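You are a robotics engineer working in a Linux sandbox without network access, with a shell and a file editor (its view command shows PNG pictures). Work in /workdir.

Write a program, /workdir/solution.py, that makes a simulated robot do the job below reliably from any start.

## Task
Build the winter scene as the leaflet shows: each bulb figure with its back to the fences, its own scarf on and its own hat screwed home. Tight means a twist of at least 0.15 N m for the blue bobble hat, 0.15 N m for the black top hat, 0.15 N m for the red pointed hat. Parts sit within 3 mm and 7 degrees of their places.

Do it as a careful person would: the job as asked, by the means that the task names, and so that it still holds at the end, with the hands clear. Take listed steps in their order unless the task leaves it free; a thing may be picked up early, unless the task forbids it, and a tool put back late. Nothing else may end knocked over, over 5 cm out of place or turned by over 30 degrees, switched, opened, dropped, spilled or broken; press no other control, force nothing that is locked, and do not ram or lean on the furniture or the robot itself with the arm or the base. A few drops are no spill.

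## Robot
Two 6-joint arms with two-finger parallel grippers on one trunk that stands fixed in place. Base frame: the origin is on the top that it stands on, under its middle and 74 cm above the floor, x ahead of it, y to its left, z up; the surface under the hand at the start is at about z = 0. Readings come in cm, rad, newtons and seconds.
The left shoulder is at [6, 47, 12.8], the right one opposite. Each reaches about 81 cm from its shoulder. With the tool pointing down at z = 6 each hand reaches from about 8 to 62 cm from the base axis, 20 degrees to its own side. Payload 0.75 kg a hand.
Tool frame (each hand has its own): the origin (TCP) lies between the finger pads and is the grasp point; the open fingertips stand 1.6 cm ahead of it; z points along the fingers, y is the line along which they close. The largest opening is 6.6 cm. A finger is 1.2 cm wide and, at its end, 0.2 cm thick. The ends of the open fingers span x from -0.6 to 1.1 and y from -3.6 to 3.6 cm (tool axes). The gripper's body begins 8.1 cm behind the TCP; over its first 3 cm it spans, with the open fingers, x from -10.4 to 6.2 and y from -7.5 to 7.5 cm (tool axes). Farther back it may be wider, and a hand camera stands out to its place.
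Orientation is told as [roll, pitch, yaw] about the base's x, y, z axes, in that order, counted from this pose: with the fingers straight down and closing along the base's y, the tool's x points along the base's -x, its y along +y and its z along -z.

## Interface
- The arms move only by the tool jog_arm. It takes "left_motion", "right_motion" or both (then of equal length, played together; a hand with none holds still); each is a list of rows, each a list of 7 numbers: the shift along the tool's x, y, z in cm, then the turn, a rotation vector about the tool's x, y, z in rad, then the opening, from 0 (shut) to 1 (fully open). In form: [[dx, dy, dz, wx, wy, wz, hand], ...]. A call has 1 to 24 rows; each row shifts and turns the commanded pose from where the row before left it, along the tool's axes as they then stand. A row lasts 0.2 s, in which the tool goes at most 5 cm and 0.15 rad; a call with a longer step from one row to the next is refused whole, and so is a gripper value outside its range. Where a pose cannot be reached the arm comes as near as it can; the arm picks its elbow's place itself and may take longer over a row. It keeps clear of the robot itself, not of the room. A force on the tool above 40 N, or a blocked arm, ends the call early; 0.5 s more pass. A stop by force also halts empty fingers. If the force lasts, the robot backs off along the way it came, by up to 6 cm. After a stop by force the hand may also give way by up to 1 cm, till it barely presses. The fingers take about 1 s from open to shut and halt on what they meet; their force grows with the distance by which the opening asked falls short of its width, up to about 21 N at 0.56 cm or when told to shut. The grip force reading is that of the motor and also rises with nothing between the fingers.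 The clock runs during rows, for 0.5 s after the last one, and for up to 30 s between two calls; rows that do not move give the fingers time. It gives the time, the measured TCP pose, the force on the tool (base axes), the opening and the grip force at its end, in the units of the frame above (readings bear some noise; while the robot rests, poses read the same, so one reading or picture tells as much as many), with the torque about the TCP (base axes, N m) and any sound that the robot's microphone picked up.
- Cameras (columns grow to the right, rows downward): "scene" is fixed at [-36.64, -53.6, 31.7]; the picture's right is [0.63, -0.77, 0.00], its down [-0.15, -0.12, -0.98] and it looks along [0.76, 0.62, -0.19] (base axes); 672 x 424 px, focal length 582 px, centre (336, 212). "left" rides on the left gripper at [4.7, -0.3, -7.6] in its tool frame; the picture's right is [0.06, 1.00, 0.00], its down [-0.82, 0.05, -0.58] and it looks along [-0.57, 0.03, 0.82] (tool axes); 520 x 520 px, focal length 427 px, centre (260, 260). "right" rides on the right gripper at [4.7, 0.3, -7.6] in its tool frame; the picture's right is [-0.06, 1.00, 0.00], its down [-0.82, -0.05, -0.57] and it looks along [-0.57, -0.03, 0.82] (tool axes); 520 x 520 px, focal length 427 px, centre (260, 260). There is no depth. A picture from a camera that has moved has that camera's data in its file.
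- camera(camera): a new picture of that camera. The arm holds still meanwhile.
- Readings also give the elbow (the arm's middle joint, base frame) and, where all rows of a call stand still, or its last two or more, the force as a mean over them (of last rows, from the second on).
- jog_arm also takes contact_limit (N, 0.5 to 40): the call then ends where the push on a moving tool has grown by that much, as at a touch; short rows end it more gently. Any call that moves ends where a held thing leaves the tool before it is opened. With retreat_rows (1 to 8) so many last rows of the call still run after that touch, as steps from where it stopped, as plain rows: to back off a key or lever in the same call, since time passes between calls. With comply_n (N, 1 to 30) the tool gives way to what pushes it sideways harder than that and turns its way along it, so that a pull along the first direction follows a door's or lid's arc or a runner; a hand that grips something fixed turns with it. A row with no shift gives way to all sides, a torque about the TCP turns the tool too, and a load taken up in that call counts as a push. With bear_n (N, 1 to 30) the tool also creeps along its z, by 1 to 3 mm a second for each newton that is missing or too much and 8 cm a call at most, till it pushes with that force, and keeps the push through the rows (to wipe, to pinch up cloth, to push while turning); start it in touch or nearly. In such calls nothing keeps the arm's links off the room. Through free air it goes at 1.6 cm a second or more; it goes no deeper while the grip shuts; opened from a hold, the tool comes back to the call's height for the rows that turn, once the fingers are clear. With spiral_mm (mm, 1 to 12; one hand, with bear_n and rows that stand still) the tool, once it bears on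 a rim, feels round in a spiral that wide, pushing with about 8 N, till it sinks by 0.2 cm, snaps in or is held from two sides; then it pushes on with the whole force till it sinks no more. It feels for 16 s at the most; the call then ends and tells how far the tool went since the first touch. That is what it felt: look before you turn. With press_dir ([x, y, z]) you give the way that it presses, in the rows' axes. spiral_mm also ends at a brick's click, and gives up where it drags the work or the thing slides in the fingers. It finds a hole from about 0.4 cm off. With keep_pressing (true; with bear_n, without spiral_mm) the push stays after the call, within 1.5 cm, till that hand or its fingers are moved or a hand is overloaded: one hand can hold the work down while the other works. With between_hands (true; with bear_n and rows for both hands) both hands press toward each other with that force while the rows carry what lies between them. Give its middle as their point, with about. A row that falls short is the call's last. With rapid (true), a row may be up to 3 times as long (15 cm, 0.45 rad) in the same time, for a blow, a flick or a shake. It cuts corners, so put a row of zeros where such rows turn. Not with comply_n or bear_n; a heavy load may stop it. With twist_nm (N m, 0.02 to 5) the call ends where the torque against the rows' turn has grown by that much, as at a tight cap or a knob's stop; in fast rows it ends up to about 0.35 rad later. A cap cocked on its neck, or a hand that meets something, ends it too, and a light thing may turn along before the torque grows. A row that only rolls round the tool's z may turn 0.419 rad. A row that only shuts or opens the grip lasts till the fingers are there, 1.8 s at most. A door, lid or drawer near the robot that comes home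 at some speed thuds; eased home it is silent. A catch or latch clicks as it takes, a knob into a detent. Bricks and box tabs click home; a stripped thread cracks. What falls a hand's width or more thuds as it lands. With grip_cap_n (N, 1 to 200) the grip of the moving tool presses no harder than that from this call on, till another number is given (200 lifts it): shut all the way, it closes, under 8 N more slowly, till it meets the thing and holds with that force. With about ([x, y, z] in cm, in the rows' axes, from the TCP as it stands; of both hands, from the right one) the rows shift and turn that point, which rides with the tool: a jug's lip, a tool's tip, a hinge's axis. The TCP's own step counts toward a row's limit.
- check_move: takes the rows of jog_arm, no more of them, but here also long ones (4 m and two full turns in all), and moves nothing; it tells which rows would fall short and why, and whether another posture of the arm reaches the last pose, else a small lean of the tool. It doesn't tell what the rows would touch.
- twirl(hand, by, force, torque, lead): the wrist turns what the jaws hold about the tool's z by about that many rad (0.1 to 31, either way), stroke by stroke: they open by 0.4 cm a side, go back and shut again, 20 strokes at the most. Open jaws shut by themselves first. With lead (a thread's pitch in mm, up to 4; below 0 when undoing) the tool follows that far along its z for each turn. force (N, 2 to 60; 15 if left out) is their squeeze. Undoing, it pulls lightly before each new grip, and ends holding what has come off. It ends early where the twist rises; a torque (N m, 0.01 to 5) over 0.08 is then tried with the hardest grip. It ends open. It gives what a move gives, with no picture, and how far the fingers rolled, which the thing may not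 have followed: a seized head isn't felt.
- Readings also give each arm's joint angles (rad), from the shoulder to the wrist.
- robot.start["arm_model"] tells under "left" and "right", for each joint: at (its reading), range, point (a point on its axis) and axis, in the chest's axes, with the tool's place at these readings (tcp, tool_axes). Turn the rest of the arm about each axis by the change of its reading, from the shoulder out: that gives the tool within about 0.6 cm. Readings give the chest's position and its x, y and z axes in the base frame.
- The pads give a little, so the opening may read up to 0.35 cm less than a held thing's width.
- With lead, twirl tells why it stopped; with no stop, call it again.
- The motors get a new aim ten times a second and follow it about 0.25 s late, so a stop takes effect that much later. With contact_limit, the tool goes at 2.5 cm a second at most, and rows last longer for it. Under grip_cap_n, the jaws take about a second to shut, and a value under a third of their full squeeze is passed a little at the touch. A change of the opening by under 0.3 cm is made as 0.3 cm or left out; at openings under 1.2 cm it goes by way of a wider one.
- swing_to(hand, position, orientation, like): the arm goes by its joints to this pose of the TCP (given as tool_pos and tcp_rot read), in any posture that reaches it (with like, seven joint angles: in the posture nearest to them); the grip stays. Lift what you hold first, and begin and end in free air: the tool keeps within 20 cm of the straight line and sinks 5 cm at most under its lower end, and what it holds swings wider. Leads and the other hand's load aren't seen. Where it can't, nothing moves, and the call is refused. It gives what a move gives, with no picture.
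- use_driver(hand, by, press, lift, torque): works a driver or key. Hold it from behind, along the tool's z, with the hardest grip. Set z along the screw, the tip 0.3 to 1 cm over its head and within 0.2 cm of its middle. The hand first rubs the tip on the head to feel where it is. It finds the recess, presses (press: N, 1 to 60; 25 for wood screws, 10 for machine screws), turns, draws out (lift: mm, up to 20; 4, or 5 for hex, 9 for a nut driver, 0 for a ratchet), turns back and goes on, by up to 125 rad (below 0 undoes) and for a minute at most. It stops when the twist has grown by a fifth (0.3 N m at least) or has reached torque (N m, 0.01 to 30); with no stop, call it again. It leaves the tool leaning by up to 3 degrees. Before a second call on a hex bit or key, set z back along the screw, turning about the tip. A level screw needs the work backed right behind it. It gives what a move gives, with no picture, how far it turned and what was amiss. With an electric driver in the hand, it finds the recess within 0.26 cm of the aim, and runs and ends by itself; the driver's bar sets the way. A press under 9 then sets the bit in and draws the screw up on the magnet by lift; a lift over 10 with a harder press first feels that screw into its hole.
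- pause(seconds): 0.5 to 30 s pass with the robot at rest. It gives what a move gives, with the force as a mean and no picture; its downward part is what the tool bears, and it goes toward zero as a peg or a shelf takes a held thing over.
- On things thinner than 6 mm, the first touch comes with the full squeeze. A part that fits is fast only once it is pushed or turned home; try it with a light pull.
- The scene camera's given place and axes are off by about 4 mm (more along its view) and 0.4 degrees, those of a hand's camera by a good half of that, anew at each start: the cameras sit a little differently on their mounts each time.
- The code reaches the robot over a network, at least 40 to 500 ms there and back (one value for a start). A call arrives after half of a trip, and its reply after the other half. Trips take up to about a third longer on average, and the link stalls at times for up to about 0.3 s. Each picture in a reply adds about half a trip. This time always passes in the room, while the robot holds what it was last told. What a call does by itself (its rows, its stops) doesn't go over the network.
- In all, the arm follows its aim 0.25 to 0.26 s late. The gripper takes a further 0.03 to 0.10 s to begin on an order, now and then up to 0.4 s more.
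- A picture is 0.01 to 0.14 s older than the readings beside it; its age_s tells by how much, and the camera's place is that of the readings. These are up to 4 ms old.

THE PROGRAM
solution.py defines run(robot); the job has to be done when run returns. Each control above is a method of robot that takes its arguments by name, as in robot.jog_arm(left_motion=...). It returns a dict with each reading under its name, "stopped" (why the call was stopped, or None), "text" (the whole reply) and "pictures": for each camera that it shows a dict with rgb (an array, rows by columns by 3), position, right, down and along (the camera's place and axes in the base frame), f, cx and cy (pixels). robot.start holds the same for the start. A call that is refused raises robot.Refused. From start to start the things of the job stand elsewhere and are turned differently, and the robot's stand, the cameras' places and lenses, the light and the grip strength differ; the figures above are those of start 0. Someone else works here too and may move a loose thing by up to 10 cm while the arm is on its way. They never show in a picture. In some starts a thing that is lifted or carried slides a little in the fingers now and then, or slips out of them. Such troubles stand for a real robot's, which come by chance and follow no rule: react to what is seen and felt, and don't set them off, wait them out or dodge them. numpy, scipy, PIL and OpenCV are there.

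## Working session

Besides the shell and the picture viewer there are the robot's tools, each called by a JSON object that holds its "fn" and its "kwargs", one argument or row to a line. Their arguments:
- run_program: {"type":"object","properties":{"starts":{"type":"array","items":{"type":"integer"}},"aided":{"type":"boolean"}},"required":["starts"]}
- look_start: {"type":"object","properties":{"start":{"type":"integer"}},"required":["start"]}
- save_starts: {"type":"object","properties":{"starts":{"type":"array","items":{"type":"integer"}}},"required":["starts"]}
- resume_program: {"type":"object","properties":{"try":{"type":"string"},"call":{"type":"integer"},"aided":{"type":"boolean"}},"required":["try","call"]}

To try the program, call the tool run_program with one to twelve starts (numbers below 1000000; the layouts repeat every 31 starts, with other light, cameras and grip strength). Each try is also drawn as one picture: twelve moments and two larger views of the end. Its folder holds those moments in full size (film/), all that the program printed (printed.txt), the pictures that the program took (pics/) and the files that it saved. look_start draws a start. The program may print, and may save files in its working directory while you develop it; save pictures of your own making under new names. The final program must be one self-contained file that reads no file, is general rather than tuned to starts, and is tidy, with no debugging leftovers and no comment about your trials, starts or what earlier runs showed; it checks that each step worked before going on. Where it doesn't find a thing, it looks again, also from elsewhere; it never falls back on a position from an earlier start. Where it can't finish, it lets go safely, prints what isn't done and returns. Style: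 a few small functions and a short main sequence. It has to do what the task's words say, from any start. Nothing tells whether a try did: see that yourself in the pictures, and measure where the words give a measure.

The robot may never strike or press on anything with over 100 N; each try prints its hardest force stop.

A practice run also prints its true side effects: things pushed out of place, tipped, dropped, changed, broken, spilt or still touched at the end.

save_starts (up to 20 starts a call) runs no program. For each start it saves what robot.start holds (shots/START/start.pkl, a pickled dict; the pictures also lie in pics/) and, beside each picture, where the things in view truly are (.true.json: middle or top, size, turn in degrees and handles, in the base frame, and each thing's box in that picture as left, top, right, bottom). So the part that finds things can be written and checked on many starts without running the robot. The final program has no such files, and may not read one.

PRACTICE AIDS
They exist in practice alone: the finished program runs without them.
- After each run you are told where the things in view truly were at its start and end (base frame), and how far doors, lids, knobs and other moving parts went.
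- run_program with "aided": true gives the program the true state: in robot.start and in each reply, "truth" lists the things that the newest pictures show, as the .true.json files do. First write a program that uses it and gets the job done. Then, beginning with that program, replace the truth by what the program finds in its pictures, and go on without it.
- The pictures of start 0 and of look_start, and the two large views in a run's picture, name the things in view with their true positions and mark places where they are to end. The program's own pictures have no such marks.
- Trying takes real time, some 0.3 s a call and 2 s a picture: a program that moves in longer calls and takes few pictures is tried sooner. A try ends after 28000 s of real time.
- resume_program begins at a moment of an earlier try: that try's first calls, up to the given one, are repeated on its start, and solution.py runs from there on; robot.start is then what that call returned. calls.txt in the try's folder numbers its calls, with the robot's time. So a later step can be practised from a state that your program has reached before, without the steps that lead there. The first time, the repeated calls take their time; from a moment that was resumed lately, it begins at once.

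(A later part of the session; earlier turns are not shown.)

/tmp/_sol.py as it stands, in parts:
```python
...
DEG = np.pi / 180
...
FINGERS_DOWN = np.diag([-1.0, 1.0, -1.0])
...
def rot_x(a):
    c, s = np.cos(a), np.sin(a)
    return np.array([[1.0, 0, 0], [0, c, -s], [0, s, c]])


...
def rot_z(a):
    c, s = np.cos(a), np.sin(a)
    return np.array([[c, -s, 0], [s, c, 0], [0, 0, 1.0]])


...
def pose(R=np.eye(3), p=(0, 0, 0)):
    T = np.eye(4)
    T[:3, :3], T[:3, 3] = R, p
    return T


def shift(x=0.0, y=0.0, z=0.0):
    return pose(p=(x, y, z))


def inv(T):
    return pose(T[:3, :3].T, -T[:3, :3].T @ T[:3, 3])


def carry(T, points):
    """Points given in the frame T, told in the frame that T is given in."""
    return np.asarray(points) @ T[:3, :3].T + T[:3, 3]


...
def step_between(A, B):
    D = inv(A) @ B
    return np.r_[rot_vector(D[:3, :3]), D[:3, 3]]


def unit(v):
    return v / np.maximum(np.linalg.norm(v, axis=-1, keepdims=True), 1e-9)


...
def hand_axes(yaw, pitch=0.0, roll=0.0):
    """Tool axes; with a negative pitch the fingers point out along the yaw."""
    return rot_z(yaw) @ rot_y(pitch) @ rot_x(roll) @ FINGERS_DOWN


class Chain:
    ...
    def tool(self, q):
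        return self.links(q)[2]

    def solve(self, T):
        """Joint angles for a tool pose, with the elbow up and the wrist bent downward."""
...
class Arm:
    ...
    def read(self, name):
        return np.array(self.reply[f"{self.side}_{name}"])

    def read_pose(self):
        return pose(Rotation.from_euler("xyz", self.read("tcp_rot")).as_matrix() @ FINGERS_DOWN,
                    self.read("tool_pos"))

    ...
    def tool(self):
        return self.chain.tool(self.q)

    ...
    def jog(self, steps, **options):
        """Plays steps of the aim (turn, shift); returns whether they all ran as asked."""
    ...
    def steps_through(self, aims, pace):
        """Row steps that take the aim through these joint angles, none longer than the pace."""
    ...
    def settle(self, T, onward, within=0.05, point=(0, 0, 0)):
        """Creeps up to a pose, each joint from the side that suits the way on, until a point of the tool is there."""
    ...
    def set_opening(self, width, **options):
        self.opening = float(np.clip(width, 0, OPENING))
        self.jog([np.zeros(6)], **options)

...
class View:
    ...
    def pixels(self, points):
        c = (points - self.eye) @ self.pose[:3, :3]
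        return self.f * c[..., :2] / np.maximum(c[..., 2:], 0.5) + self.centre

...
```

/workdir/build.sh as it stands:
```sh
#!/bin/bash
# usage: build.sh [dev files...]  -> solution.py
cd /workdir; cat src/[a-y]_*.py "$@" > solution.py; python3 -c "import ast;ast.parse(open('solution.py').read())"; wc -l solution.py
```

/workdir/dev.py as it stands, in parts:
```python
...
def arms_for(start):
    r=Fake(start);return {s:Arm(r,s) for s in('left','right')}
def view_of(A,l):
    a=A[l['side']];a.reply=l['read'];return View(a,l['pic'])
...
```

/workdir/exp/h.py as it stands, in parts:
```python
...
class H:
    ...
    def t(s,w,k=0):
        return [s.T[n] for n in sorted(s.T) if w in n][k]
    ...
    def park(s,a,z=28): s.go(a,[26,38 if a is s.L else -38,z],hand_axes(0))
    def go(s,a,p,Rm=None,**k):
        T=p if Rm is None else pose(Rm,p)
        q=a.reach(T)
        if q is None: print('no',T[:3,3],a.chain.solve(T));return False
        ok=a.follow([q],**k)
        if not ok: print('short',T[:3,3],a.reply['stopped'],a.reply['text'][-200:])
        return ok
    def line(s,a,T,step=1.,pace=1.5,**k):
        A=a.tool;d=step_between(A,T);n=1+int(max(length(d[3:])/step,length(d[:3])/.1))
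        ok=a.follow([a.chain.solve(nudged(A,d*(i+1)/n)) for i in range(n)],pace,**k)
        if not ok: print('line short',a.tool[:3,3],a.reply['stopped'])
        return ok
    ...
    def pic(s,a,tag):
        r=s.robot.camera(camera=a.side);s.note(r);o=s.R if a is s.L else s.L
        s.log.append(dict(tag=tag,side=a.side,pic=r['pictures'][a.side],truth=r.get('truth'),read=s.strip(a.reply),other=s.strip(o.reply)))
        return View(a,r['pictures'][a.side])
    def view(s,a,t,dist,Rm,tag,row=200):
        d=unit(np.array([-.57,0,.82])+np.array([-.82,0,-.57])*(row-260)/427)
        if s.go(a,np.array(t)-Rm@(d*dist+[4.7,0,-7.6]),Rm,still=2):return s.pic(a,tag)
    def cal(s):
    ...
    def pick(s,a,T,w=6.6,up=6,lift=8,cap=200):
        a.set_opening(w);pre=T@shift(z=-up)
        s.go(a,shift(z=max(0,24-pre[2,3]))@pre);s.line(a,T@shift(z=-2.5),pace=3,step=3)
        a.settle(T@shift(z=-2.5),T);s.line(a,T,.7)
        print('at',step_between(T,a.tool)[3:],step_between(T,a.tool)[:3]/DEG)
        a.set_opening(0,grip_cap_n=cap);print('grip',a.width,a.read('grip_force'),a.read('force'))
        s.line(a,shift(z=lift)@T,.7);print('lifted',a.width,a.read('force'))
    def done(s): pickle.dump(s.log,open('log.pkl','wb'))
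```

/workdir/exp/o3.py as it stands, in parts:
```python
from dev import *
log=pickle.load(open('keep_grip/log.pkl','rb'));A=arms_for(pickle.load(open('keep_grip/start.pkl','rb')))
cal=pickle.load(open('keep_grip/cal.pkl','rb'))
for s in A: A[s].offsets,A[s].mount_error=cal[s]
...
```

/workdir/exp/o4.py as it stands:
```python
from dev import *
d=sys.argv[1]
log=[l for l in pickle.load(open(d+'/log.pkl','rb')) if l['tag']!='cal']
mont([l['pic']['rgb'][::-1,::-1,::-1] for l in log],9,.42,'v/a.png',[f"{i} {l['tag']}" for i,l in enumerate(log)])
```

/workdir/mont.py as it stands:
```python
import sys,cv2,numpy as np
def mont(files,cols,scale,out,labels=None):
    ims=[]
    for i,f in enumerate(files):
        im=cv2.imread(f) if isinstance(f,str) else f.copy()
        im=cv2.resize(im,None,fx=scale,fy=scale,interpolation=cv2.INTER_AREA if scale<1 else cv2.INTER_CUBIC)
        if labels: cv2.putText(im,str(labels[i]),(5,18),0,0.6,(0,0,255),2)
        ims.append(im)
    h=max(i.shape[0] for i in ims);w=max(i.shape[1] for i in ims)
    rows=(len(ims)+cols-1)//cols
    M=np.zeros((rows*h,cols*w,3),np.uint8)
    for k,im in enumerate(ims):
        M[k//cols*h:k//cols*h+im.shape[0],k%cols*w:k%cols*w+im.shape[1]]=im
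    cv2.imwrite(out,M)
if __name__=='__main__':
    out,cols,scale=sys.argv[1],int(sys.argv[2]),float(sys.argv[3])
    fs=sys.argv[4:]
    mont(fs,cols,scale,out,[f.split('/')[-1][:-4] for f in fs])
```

View /workdir/v/a.png

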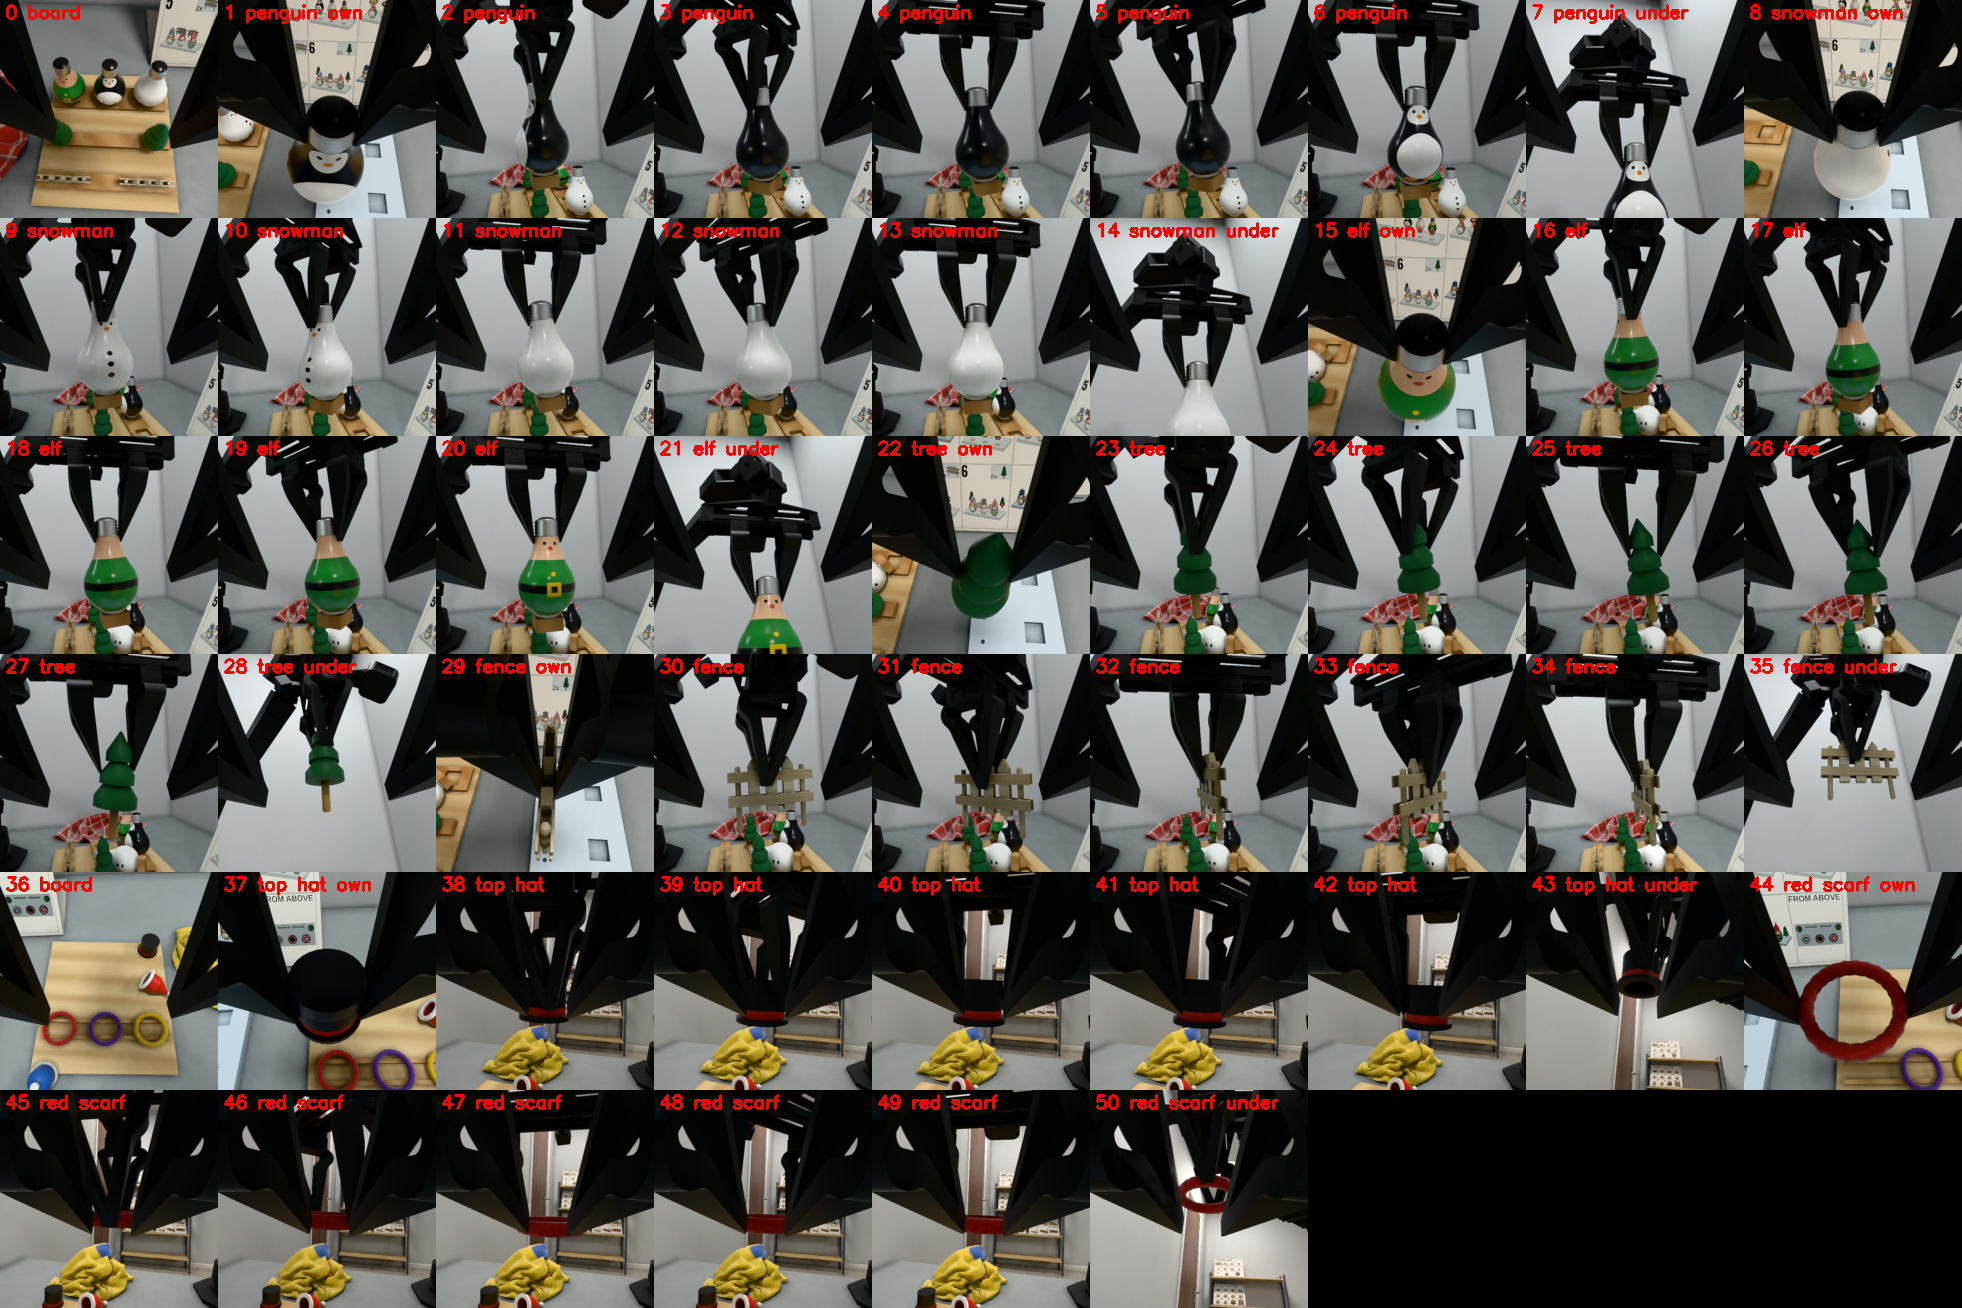

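```bash
cd /workdir && cat >> dev.py <<'E'
def load(d):
    if not d.startswith('runs') and not os.path.exists(d): d=glob.glob(f'runs/{int(d):03d}_*')[0]
    A=arms_for(pickle.load(open(d+'/start.pkl','rb')));c=pickle.load(open(d+'/cal.pkl','rb'))
    for s in A:A[s].offsets,A[s].mount_error=c[s]
    return A,[l for l in pickle.load(open(d+'/log.pkl','rb')) if l['tag']!='cal'],c
def other(A,l):
    o=A['left' if l['side']=='right' else 'right'];o.reply=l['other'];return o
def ortho(v,T,ru,rv,ppc=50,gam=.6,step=1):
    us=np.arange(ru[0],ru[1],1/ppc);vs=np.arange(rv[1],rv[0],-1/ppc)
    P=np.zeros((len(vs),len(us),3));P[...,0]=us[None];P[...,2]=vs[:,None]
    u=v.pixels(carry(T,P)).astype(np.float32)
    im=cv2.remap(np.clip((v.rgb[:,:,::-1]/255.)**gam*255,0,255).astype(np.uint8),u,None,cv2.INTER_CUBIC)
    for u in np.arange(np.ceil(ru[0]),ru[1],step):
        x=int((u-ru[0])*ppc);im[::4,min(x,im.shape[1]-1)]=(255,0,255);cv2.putText(im,'%g'%u,(x+2,12),0,.4,(0,0,255))
    for u in np.arange(np.ceil(rv[0]),rv[1],step):
        x=int((rv[1]-u)*ppc);im[min(x,im.shape[0]-1),::4]=(255,0,255);cv2.putText(im,'%g'%u,(2,x-2),0,.4,(0,0,255))
    return im
def facing(v,p):
    d=p-v.eye;return pose(rot_z(np.arctan2(d[1],d[0])-np.pi/2),p)
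E
cat > exp/o5.py <<'E'
from dev import *
A,log,c=load('11')
ims=[]
for k,dz in((4,-10.35),(6,-10.35),(13,-10.35),(20,-10.35)):
    l=log[k];v=view_of(A,l);o=other(A,l);T=facing(v,carry(o.tool,[.25,0,0])+[0,0,dz]);print(carry(inv(T),v.eye))
    ims.append(ortho(v,T,(-4,4),(-1,12.5),58))
mont(ims,4,1,'v/a.png')
ims=[]
for k,dz,r in((25,-7.4,3),(28,-7.4,3),(30,-5.6,4.6),(32,-5.6,3)):
    l=log[k];v=view_of(A,l);o=other(A,l);T=facing(v,carry(o.tool,[.25,0,0])+[0,0,dz]);print(carry(inv(T),v.eye))
    if k==30:T=pose(o.tool[:3,:3]@FINGERS_DOWN,T[:3,3])
    ims.append(ortho(v,T,(-r,r),(-1,10.5),66))
cv2.imwrite('v/b.png',np.hstack(ims))
E
python3 exp/o5.py
```

```text
[  0.   -19.88   8.24]
[ -0.   -19.23   8.17]
[ -0.   -19.4    8.09]
[ -0.   -18.97   7.93]
[  0.   -16.86   6.52]
[ -0.   -16.14  -4.35]
[  0.   -16.28   5.73]
[  0.   -16.58   5.47]
```

View /workdir/v/a.png

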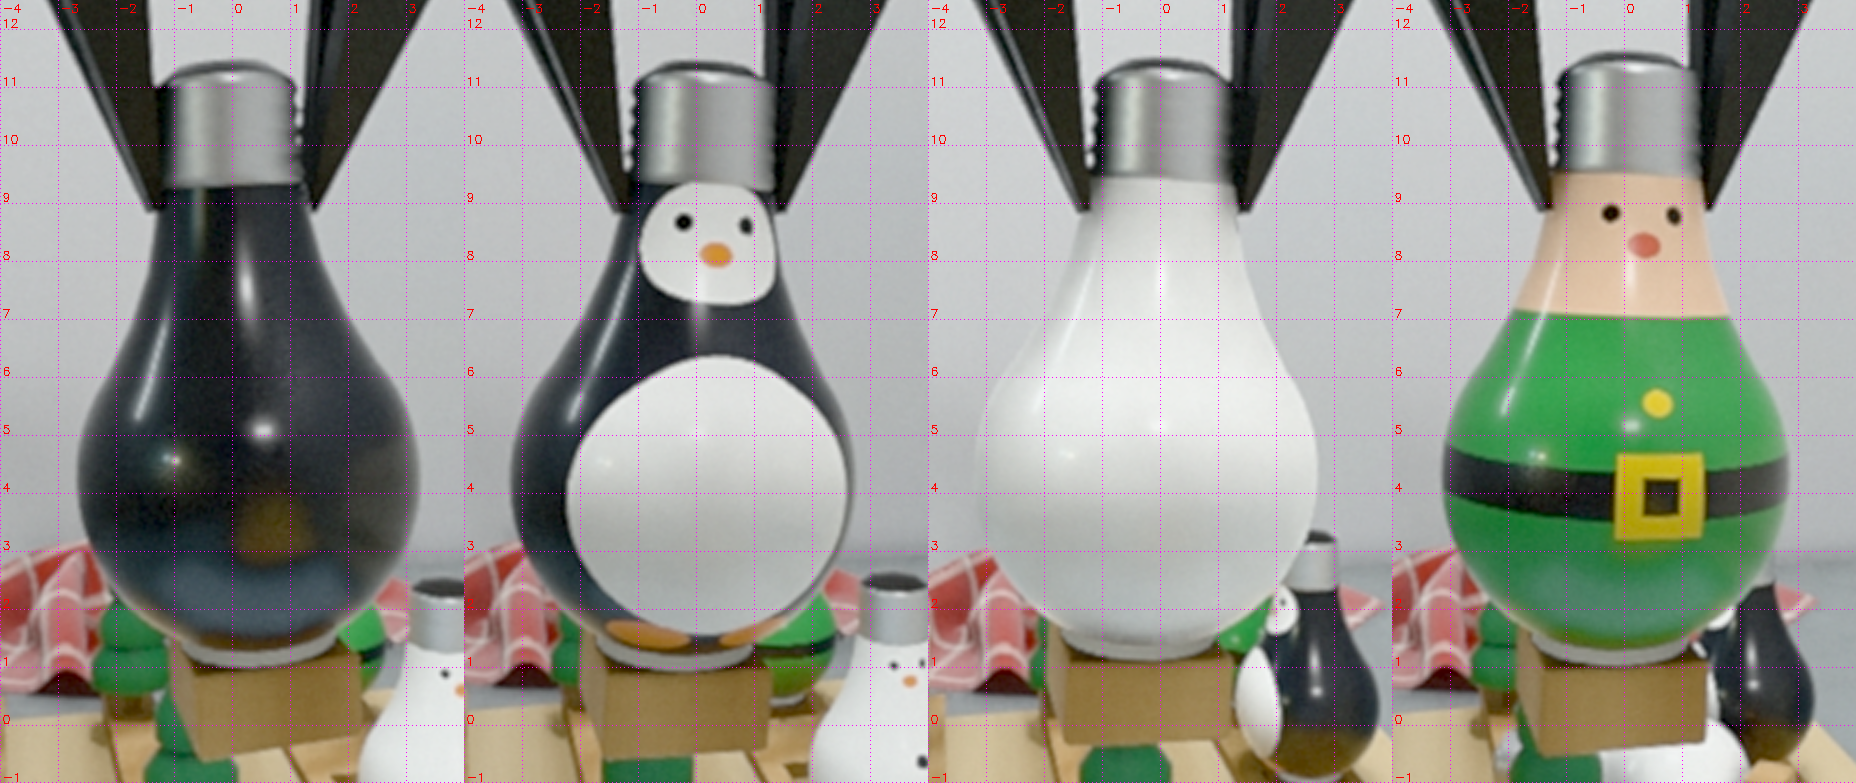

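View /workdir/v/b.png

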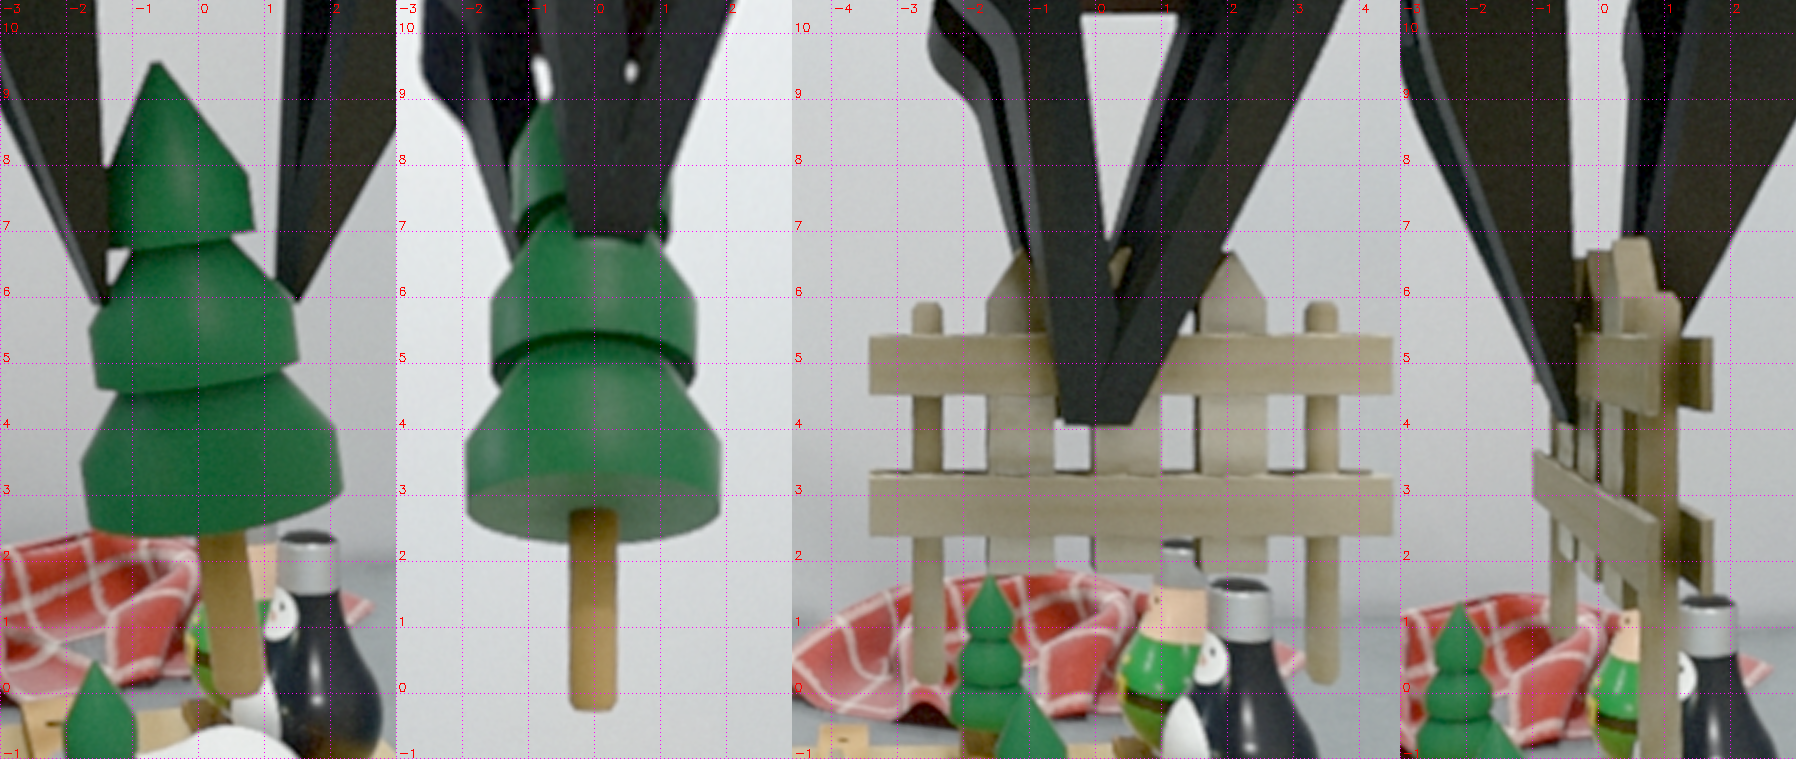

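```bash
cd /workdir && cat > exp/t2.py <<'E'
def run(robot):
    h=H(robot);L,R=h.L,h.R
    def show(a,b,name,off,dist=15):
        g=1 if a is L else -1
        P=np.array([33,12.*g,20+off])
        h.go(a,shift(z=max(0,24-a.tool[2,3]))@a.tool)
        for k,yaw in enumerate((0,-45,-80,90)):
            if not h.go(a,P,hand_axes(g*yaw*DEG)):continue
            if k==0:h.pic(a,name+' own')
            h.view(b,P-[0,0,off],dist,hand_axes(g*80*DEG,-60*DEG),name,row=170) if k==0 else (a.jog([np.zeros(6)]*2),h.pic(b,name))
            print(name,yaw,a.tool[:3,3],[(t['centre'],t['yaw'],t['tilt']) for t in h.log[-1]['truth'] if name in t['name'] and t['centre'][2]>12])
        h.go(a,P+[0,0,5],hand_axes(90*DEG,-40*DEG))
        h.view(b,P+[0,0,4],dist,hand_axes(g*80*DEG,-80*DEG),name+' under',row=170)
        h.go(a,P,hand_axes(0))
        h.park(b)
    def back(a,T):
        h.go(a,shift(z=12)@T);h.line(a,shift(z=2.5)@T,3,3);a.settle(shift(z=2.5)@T,T)
        h.line(a,shift(z=.1)@T,.4);print('back',step_between(T,a.tool)[3:],a.read('force'))
        a.set_opening(a.width+1.5);h.line(a,shift(z=10)@T,1);h.go(a,shift(z=max(0,24-a.tool[2,3]))@a.tool)
    for yaw,p,d in((0,10,35),(40,-20,30),(90,-20,30),(0,35,32),(-60,10,30)):
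        h.view(R,[37,-22,0],d,hand_axes(yaw*DEG,p*DEG),'board')
    for n in('blue b','pointed','top hat'):
        for yaw,p in((0,-20),(70,-30),(-50,-10)): h.view(R,h.c(n),19,hand_axes(yaw*DEG,p*DEG),n,row=150)
    for name,dz,off in(('blue b',-.2,1),('top hat',.9,1),('red scarf',1.1,1)):
        T=pose(hand_axes(0),h.c(name)+[0.1,.3,dz])@shift(x=-.3)
        h.pick(R,T);show(R,L,name,off,15);back(R,T)
    h.park(R)
    for yaw,p,d in((0,10,35),(-40,-20,34),(-90,-10,34),(0,35,32),(60,10,30)):
        h.view(L,[37,37,0],d,hand_axes(yaw*DEG,p*DEG),'board')
    h.view(L,[52,5,8],45,hand_axes(-40*DEG,-20*DEG),'leaflet')
    h.park(L)
    h.view(R,[52,5,8],45,hand_axes(40*DEG,-20*DEG),'leaflet')
    h.park(R)
    # aim semantics
    a=L
    def mid(tag):
        qs=[]
        q0=a.chain.solve(a.aim)
        for sg in(1,-1):
            a.jog(a.steps_through([q0-sg*2.5*DEG*k for k in(1,1,.6,.3,.1,0,0)],3));qs.append(a.chain.solve(a.read_pose()))
        print(tag,'mid-aim q',(np.mean(qs,0)-q0)/DEG,'pos',a.chain.tool(np.mean(qs,0))[:3,3]-a.aim[:3,3])
    T=pose(hand_axes(0),[30,21,6]);a.set_opening(0);h.go(a,shift(z=14)@T);h.line(a,T,3,3);mid('start')
    def down(d,n): return [np.r_[0,0,0,a.aim[:3,:3].T@[0,0,-d/n]]]*n
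    for lim in(6,12):
        A0=a.aim.copy();rows=[[*s[3:],*s[:3],0] for s in down(6,15)]
        a.reply=robot.jog_arm(left_motion=rows,contact_limit=lim);print(a.reply['text']);print('aim0',A0[:3,3],'read',a.read_pose()[:3,3])
        a.aim=A0.copy();a.aim[2,3]=a.read_pose()[2,3];a.jog(down(-4,4));mid('after contact')
        a.reply=robot.swing_to(hand='left',position=list(T[:3,3]),orientation=[0,0,0]);print(a.reply['text'][-300:]);a.aim=T.copy();print(a.read_pose()[:3,3]);mid('after swing')
    for n in(3,8):
        a.jog(down(3.3,3));A0=a.aim.copy()
        a.reply=robot.jog_arm(left_motion=[[0]*7]*12,bear_n=n);print(a.reply['text']);print('aim0',A0[:3,3],'read',a.read_pose()[:3,3])
        a.jog(down(-3.3,3));mid('after bear')
        a.reply=robot.swing_to(hand='left',position=list(T[:3,3]),orientation=[0,0,0]);a.aim=T.copy();mid('after swing')
    h.go(a,shift(z=14)@T)
    h.done()
E
./build.sh exp/h.py exp/t2.py
```

```text
753 solution.py
```

{"fn": "run_program", "kwargs": {
  "starts": [13],
  "aided": true
}}

```text
start 13: the program ran to its end; ended at 390 s after 199 calls; force stops 0; side effects: none; picture: runs/012_start13/film.png
truly, at the start (base frame, cm): pale blue plaque middle [32.7, 6.9, 0.9], turned 0.0 degrees; penguin bulb middle [44.0, 37.5, 6.6], turned -90.0 degrees; yellow scarf ring middle [31.1, -29.7, 2.0], turned 86.0 degrees; snowman bulb middle [44.0, 30.0, 6.6], turned 0.0 degrees; red scarf ring middle [32.2, -14.2, 2.0], turned 86.0 degrees; elf bulb middle [44.0, 45.0, 6.6], turned -90.0 degrees; purple scarf ring middle [31.6, -21.9, 2.0], turned 86.0 degrees; wooden fir tree middle [35.0, 45.5, 5.7], turned 90.0 degrees; craft stick fence middle [28.0, 43.5, 4.0], turned -90.0 degrees; wooden fir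 tree middle [35.0, 29.5, 5.7], turned 90.0 degrees; craft stick fence middle [28.0, 31.5, 4.0], turned -90.0 degrees; blue bobble hat middle [24.4, -11.9, 2.9], turned 71.0 degrees; black top hat middle [48.0, -31.9, 2.5], turned 65.0 degrees; red pointed hat middle [38.6, -32.4, 2.2], turned -29.0 degrees; hat board middle [37.6, -22.4, 0.8], turned -94.0 degrees; figure board middle [37.0, 37.5, 1.2], turned -90.0 degrees
truly, at the end (base frame, cm): pale blue plaque middle [32.7, 6.9, 0.9], turned 0.0 degrees; penguin bulb middle [44.0, 37.5, 6.6], turned -90.0 degrees; yellow scarf ring middle [31.1, -29.7, 2.0], turned 86.0 degrees; snowman bulb middle [44.0, 30.0, 6.6], turned 0.0 degrees; red scarf ring middle [32.2, -14.2, 2.0], turned 85.0 degrees; elf bulb middle [44.0, 45.0, 6.6], turned -90.0 degrees; purple scarf ring middle [31.6, -21.9, 2.0], turned 86.0 degrees; wooden fir tree middle [35.0, 45.5, 5.7], turned 90.0 degrees; craft stick fence middle [28.0, 43.5, 4.0], turned -90.0 degrees; wooden fir tree middle [35.0, 29.5, 5.7], turned 90.0 degrees; craft stick fence middle [28.0, 31.5, 4.0], turned -90.0 degrees; blue bobble hat middle [24.4, -12.0, 2.9], turned 72.0 degrees; black top hat middle [48.0, -32.1, 2.5], turned 66.0 degrees; red pointed hat middle [38.6, -32.4, 2.2], turned -29.0 degrees; figure board middle [37.0, 37.5, 1.2], turned -90.0 degrees; yellow t-shirt middle [43.2, -46.9, 3.1], its own corners (two of the hem, then the upper outer ends) [[44.3, -50.1, 0.9], [45.0, -47.5, 0.1], [51.8, -41.1, 0.1], [33.2, -49.6, 0.2]], the middle of its top edge [41.5, -42.5, 0.2], 21% lying open
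```

```bash
cd /workdir && grep -v -e '^right_' -e '^chest' -e '_elbow' -e 'joint ang' -e tcp_rot -e grip_ runs/012_start13/out.txt; python3 exp/o4.py runs/012_start13
```

```text
no [ 41.05 -22.    22.75] [0.49 0.68 0.66 0.38 2.32 0.68]
short [ 19.11 -11.9   11.84] None ody; short by 1.4 cm and 0.105 rad)
right joints allow a turn about the tool's z of: [1.571, -4.363]
at [-0.01  0.04 -0.12] [-0.01 -0.1  -0.06]
grip 3.33 33.3 [ 1.1 -0.7  3.2]
lifted 3.33 [ 0.2  0.9 -4. ]
blue b 0 [ 33.28 -11.88  21.36] [([32.8, -12.3, 21.6], 72.0, 20)]
blue b -45 [ 33.2  -12.05  20.85] [([32.7, -12.5, 21.0], 117.0, 20)]
blue b -80 [ 33.05 -12.01  20.89] [([32.5, -12.4, 21.1], 152.0, 19)]
blue b 90 [ 33.02 -12.08  20.91] [([32.5, -12.6, 21.1], -18.0, 20)]
back [-0.08  0.02 -0.14] [1.6 0.4 2.9]
at [ 0.02  0.15 -0.08] [0.1  0.09 0.2 ]
grip 3.36 32.4 [ 0.7 -0.3  2.5]
lifted 3.36 [ 0.5  1.  -4. ]
top hat 0 [ 32.87 -12.03  21.27] [([32.6, -12.6, 20.4], 66.0, 0)]
top hat -45 [ 32.95 -12.01  21.01] [([32.7, -12.3, 20.1], 111.0, 1)]
top hat -80 [ 32.98 -12.15  20.89] [([32.5, -12.3, 20.0], 146.0, 1)]
top hat 90 [ 33.15 -11.95  21.18] [([32.6, -12.8, 20.3], -24.0, 1)]
back [ 0.04  0.13 -0.04] [ 0.2 -0.2  3.7]
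at [ 0.13  0.05 -0.27] [-0.44 -0.25 -0.68]
grip 5.6 32.8 [-0.1 -0.9  2.2]
lifted 5.6 [-0.7  0.1 -4.8]
red scarf 0 [ 33.17 -11.92  21.19] [([32.9, -12.4, 19.8], 85.0, 0)]
red scarf -45 [ 33.19 -11.97  21.02] [([32.8, -12.3, 19.8], 130.0, 1)]
red scarf -80 [ 32.98 -11.87  21.04] [([32.5, -12.1, 19.8], 166.0, 0)]
red scarf 90 [ 33.04 -12.    21.07] [([32.6, -12.7, 19.9], -5.0, 0)]
back [ 0.05  0.18 -0.22] [1.8 0.8 2.8]
no [41.05 37.   22.75] [0.21 0.42 1.11 0.15 2.21 0.26]
start mid-aim q [ 0.04  0.31 -0.22 -0.35 -0.03 -0.03] pos [ 0.13 -0.03 -0.09]
time_s: 330.2
left_tool_pos: [29.9, 20.51, 1.62]
left_force: [-0.6, 1.1, 0.7]
left_ft_torque: [-0.02, -0.05, 0.01]
left joints allow a turn about the tool's z of: [3.84, -2.269]
stopped in row 13 (left hand): the force on the tool changed by as much as was asked; the commanded pose now lies on the row's line, as far along as the tool got
aim0 [29.6  20.92  5.48] read [29.9  20.51  1.62]
after contact mid-aim q [ 0.34  0.53 -0.37 -0.48 -0.68  0.16] pos [ 0.23 -0.34 -0.16]
 [0.3, -0.7, 0.0]
[29.58 21.09  5.  ]
after swing mid-aim q [-0.04  0.72  0.55  0.02 -0.01 -0.12] pos [-0.28  0.33 -0.68]
time_s: 345.1
left_tool_pos: [29.81, 20.9, 1.61]
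left_force: [-0.1, -0.4, 0.3]
left_ft_torque: [-0.03, -0.03, 0.04]
left joints allow a turn about the tool's z of: [3.84, -2.094]
stopped in row 13 (left hand): the force on the tool changed by as much as was asked; the commanded pose now lies on the row's line, as far along as the tool got
aim0 [30. 21.  6.] read [29.81 20.9   1.61]
after contact mid-aim q [ 0.31  0.35 -0.19  0.08  0.62  0.23] pos [-0.25 -0.04 -0.13]
0.6, -0.3, 0.2]
[29.64 21.12  5.13]
after swing mid-aim q [-0.06  0.74  0.42 -0.03  0.14 -0.23] pos [-0.24  0.33 -0.64]
time_s: 361.0
left_tool_pos: [29.89, 20.95, 1.61]
left_force: [-0.9, -0.9, 6.2]
left_mean force: [0.01, -0.72, 5.06]
left_ft_torque: [-0.04, 0.05, -0.03]
left joints allow a turn about the tool's z of: [3.84, -2.094]
aim0 [30.  21.   2.7] read [29.89 20.95  1.61]
after bear mid-aim q [ 0.    1.78  1.09 -0.04 -1.73 -0.13] pos [-0.21  0.25 -1.57]
after swing mid-aim q [-0.11  0.77  0.47 -0.06  0.09 -0.32] pos [-0.22  0.36 -0.67]
time_s: 376.7
left_tool_pos: [29.93, 20.96, 1.62]
left_force: [-0.5, 1.1, 11.3]
left_mean force: [0.1, 0.08, 9.23]
left_ft_torque: [0.14, 0.23, -0.05]
left joints allow a turn about the tool's z of: [3.84, -2.094]
aim0 [30.  21.   2.7] read [29.93 20.96  1.62]
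after bear mid-aim q [ 0.01  2.44  1.02  0.08 -2.05 -0.11] pos [-0.2   0.18 -1.95]
after swing mid-aim q [ 0.    0.8   0.52 -0.03 -0.02 -0.14] pos [-0.28  0.31 -0.72]
```

View /workdir/v/a.png

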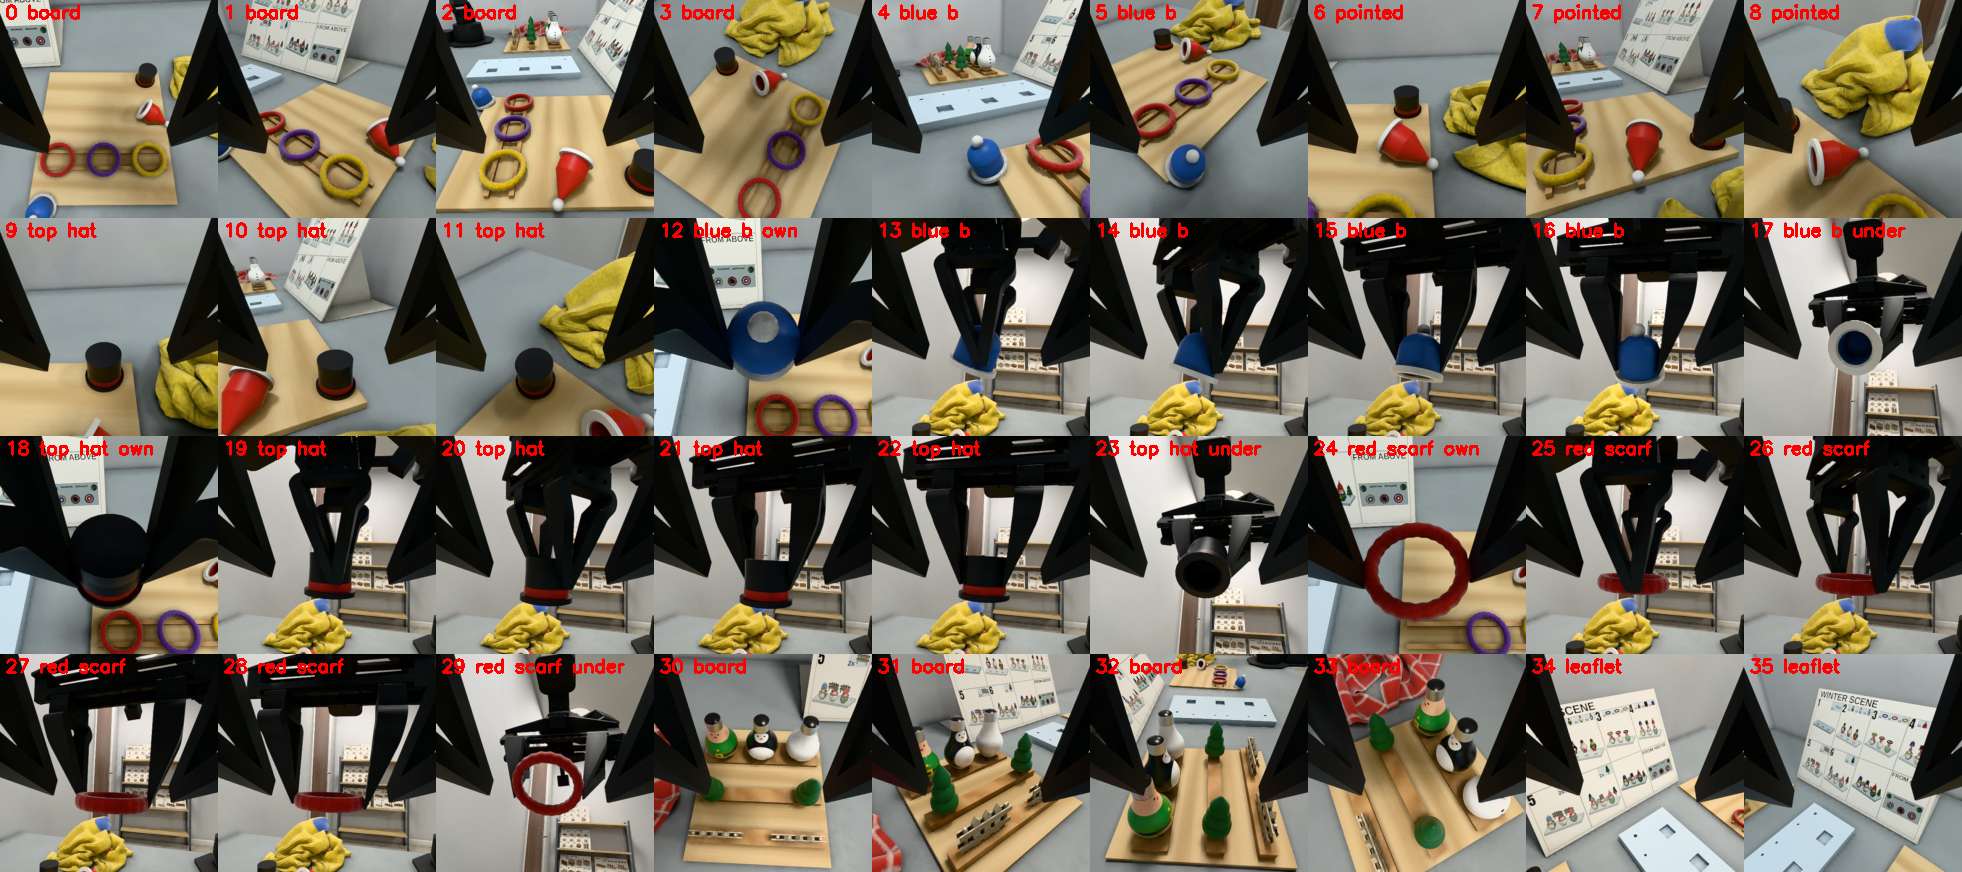

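```bash
cd /workdir && cat > exp/o5.py <<'E'
from dev import *
A,log,c=load('12')
ims=[]
for k,dz in((16,-1.5),(22,-2.5),(28,-1.6)):
    l=log[k];v=view_of(A,l);o=other(A,l);T=facing(v,carry(o.tool,[.25,0,0])+[0,0,dz]);print(carry(inv(T),v.eye))
    ims.append(ortho(v,T,(-3.3,3.3),(-1,5.5),70))
# pointed hat, lying
for k in(7,6):
    l=log[k];v=view_of(A,l);t=[t for t in l['truth'] if 'pointed' in t['name']][0];print(t)
    c0=np.array(t['centre'])+[.3,.3,0]
    for az in [-100]:
        z=np.array([np.cos(az*DEG)*np.sin(109*DEG),np.sin(az*DEG)*np.sin(109*DEG),np.cos(109*DEG)])
        y=unit(c0-v.eye);x=unit(np.cross(y,z));y=np.cross(z,x);T=pose(np.c_[x,y,z],c0-3.1*z);print(carry(inv(T),v.eye))
        ims.append(ortho(v,T,(-3.3,3.3),(-1,7),70))
for k in(17,23,29):
    l=log[k];v=view_of(A,l);o=other(A,l);T=o.tool@shift(.25,0,1.5)@pose(rot_x(np.pi/2));print(carry(inv(T),v.eye))
    ims.append(ortho(v,T,(-3.3,3.3),(-3.3,3.3),70))
mont(ims,4,1,'v/a.png')
ims=[]
for k,n,z in((0,'hat board',1.5),(30,'figure b',2.3),(33,'figure b',2.3)):
    l=log[k];v=view_of(A,l);t=[t for t in l['truth'] if n in t['name']][0]
    T=pose(rot_z(t['yaw']*DEG),[*t['centre'][:2],z])@pose(rot_x(-np.pi/2))
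    ims.append(ortho(v,T,(-13,13),(-14,14),24,step=2))
mont(ims,3,1,'v/b.png')
E
python3 exp/o5.py
```

```text
[ -0.   -14.94   2.22]
[  0.   -14.77   2.86]
[ -0.   -14.71   2.14]
{'name': 'red pointed hat', 'centre': [38.6, -32.4, 2.2], 'size': [4.3, 4.1, 6.2], 'yaw': -29.0, 'tilt': 109, 'foot_top_z': [-1.0, 5.4]}
[ -0.   -16.35  12.98]
{'name': 'red pointed hat', 'centre': [38.6, -32.4, 2.2], 'size': [4.3, 4.1, 6.2], 'yaw': -29.0, 'tilt': 109, 'foot_top_z': [-1.0, 5.4]}
[  0.   -19.2    0.59]
[-8.21 12.08 -2.7 ]
[-8.52 12.23 -2.54]
[-8.17 12.   -2.94]
```

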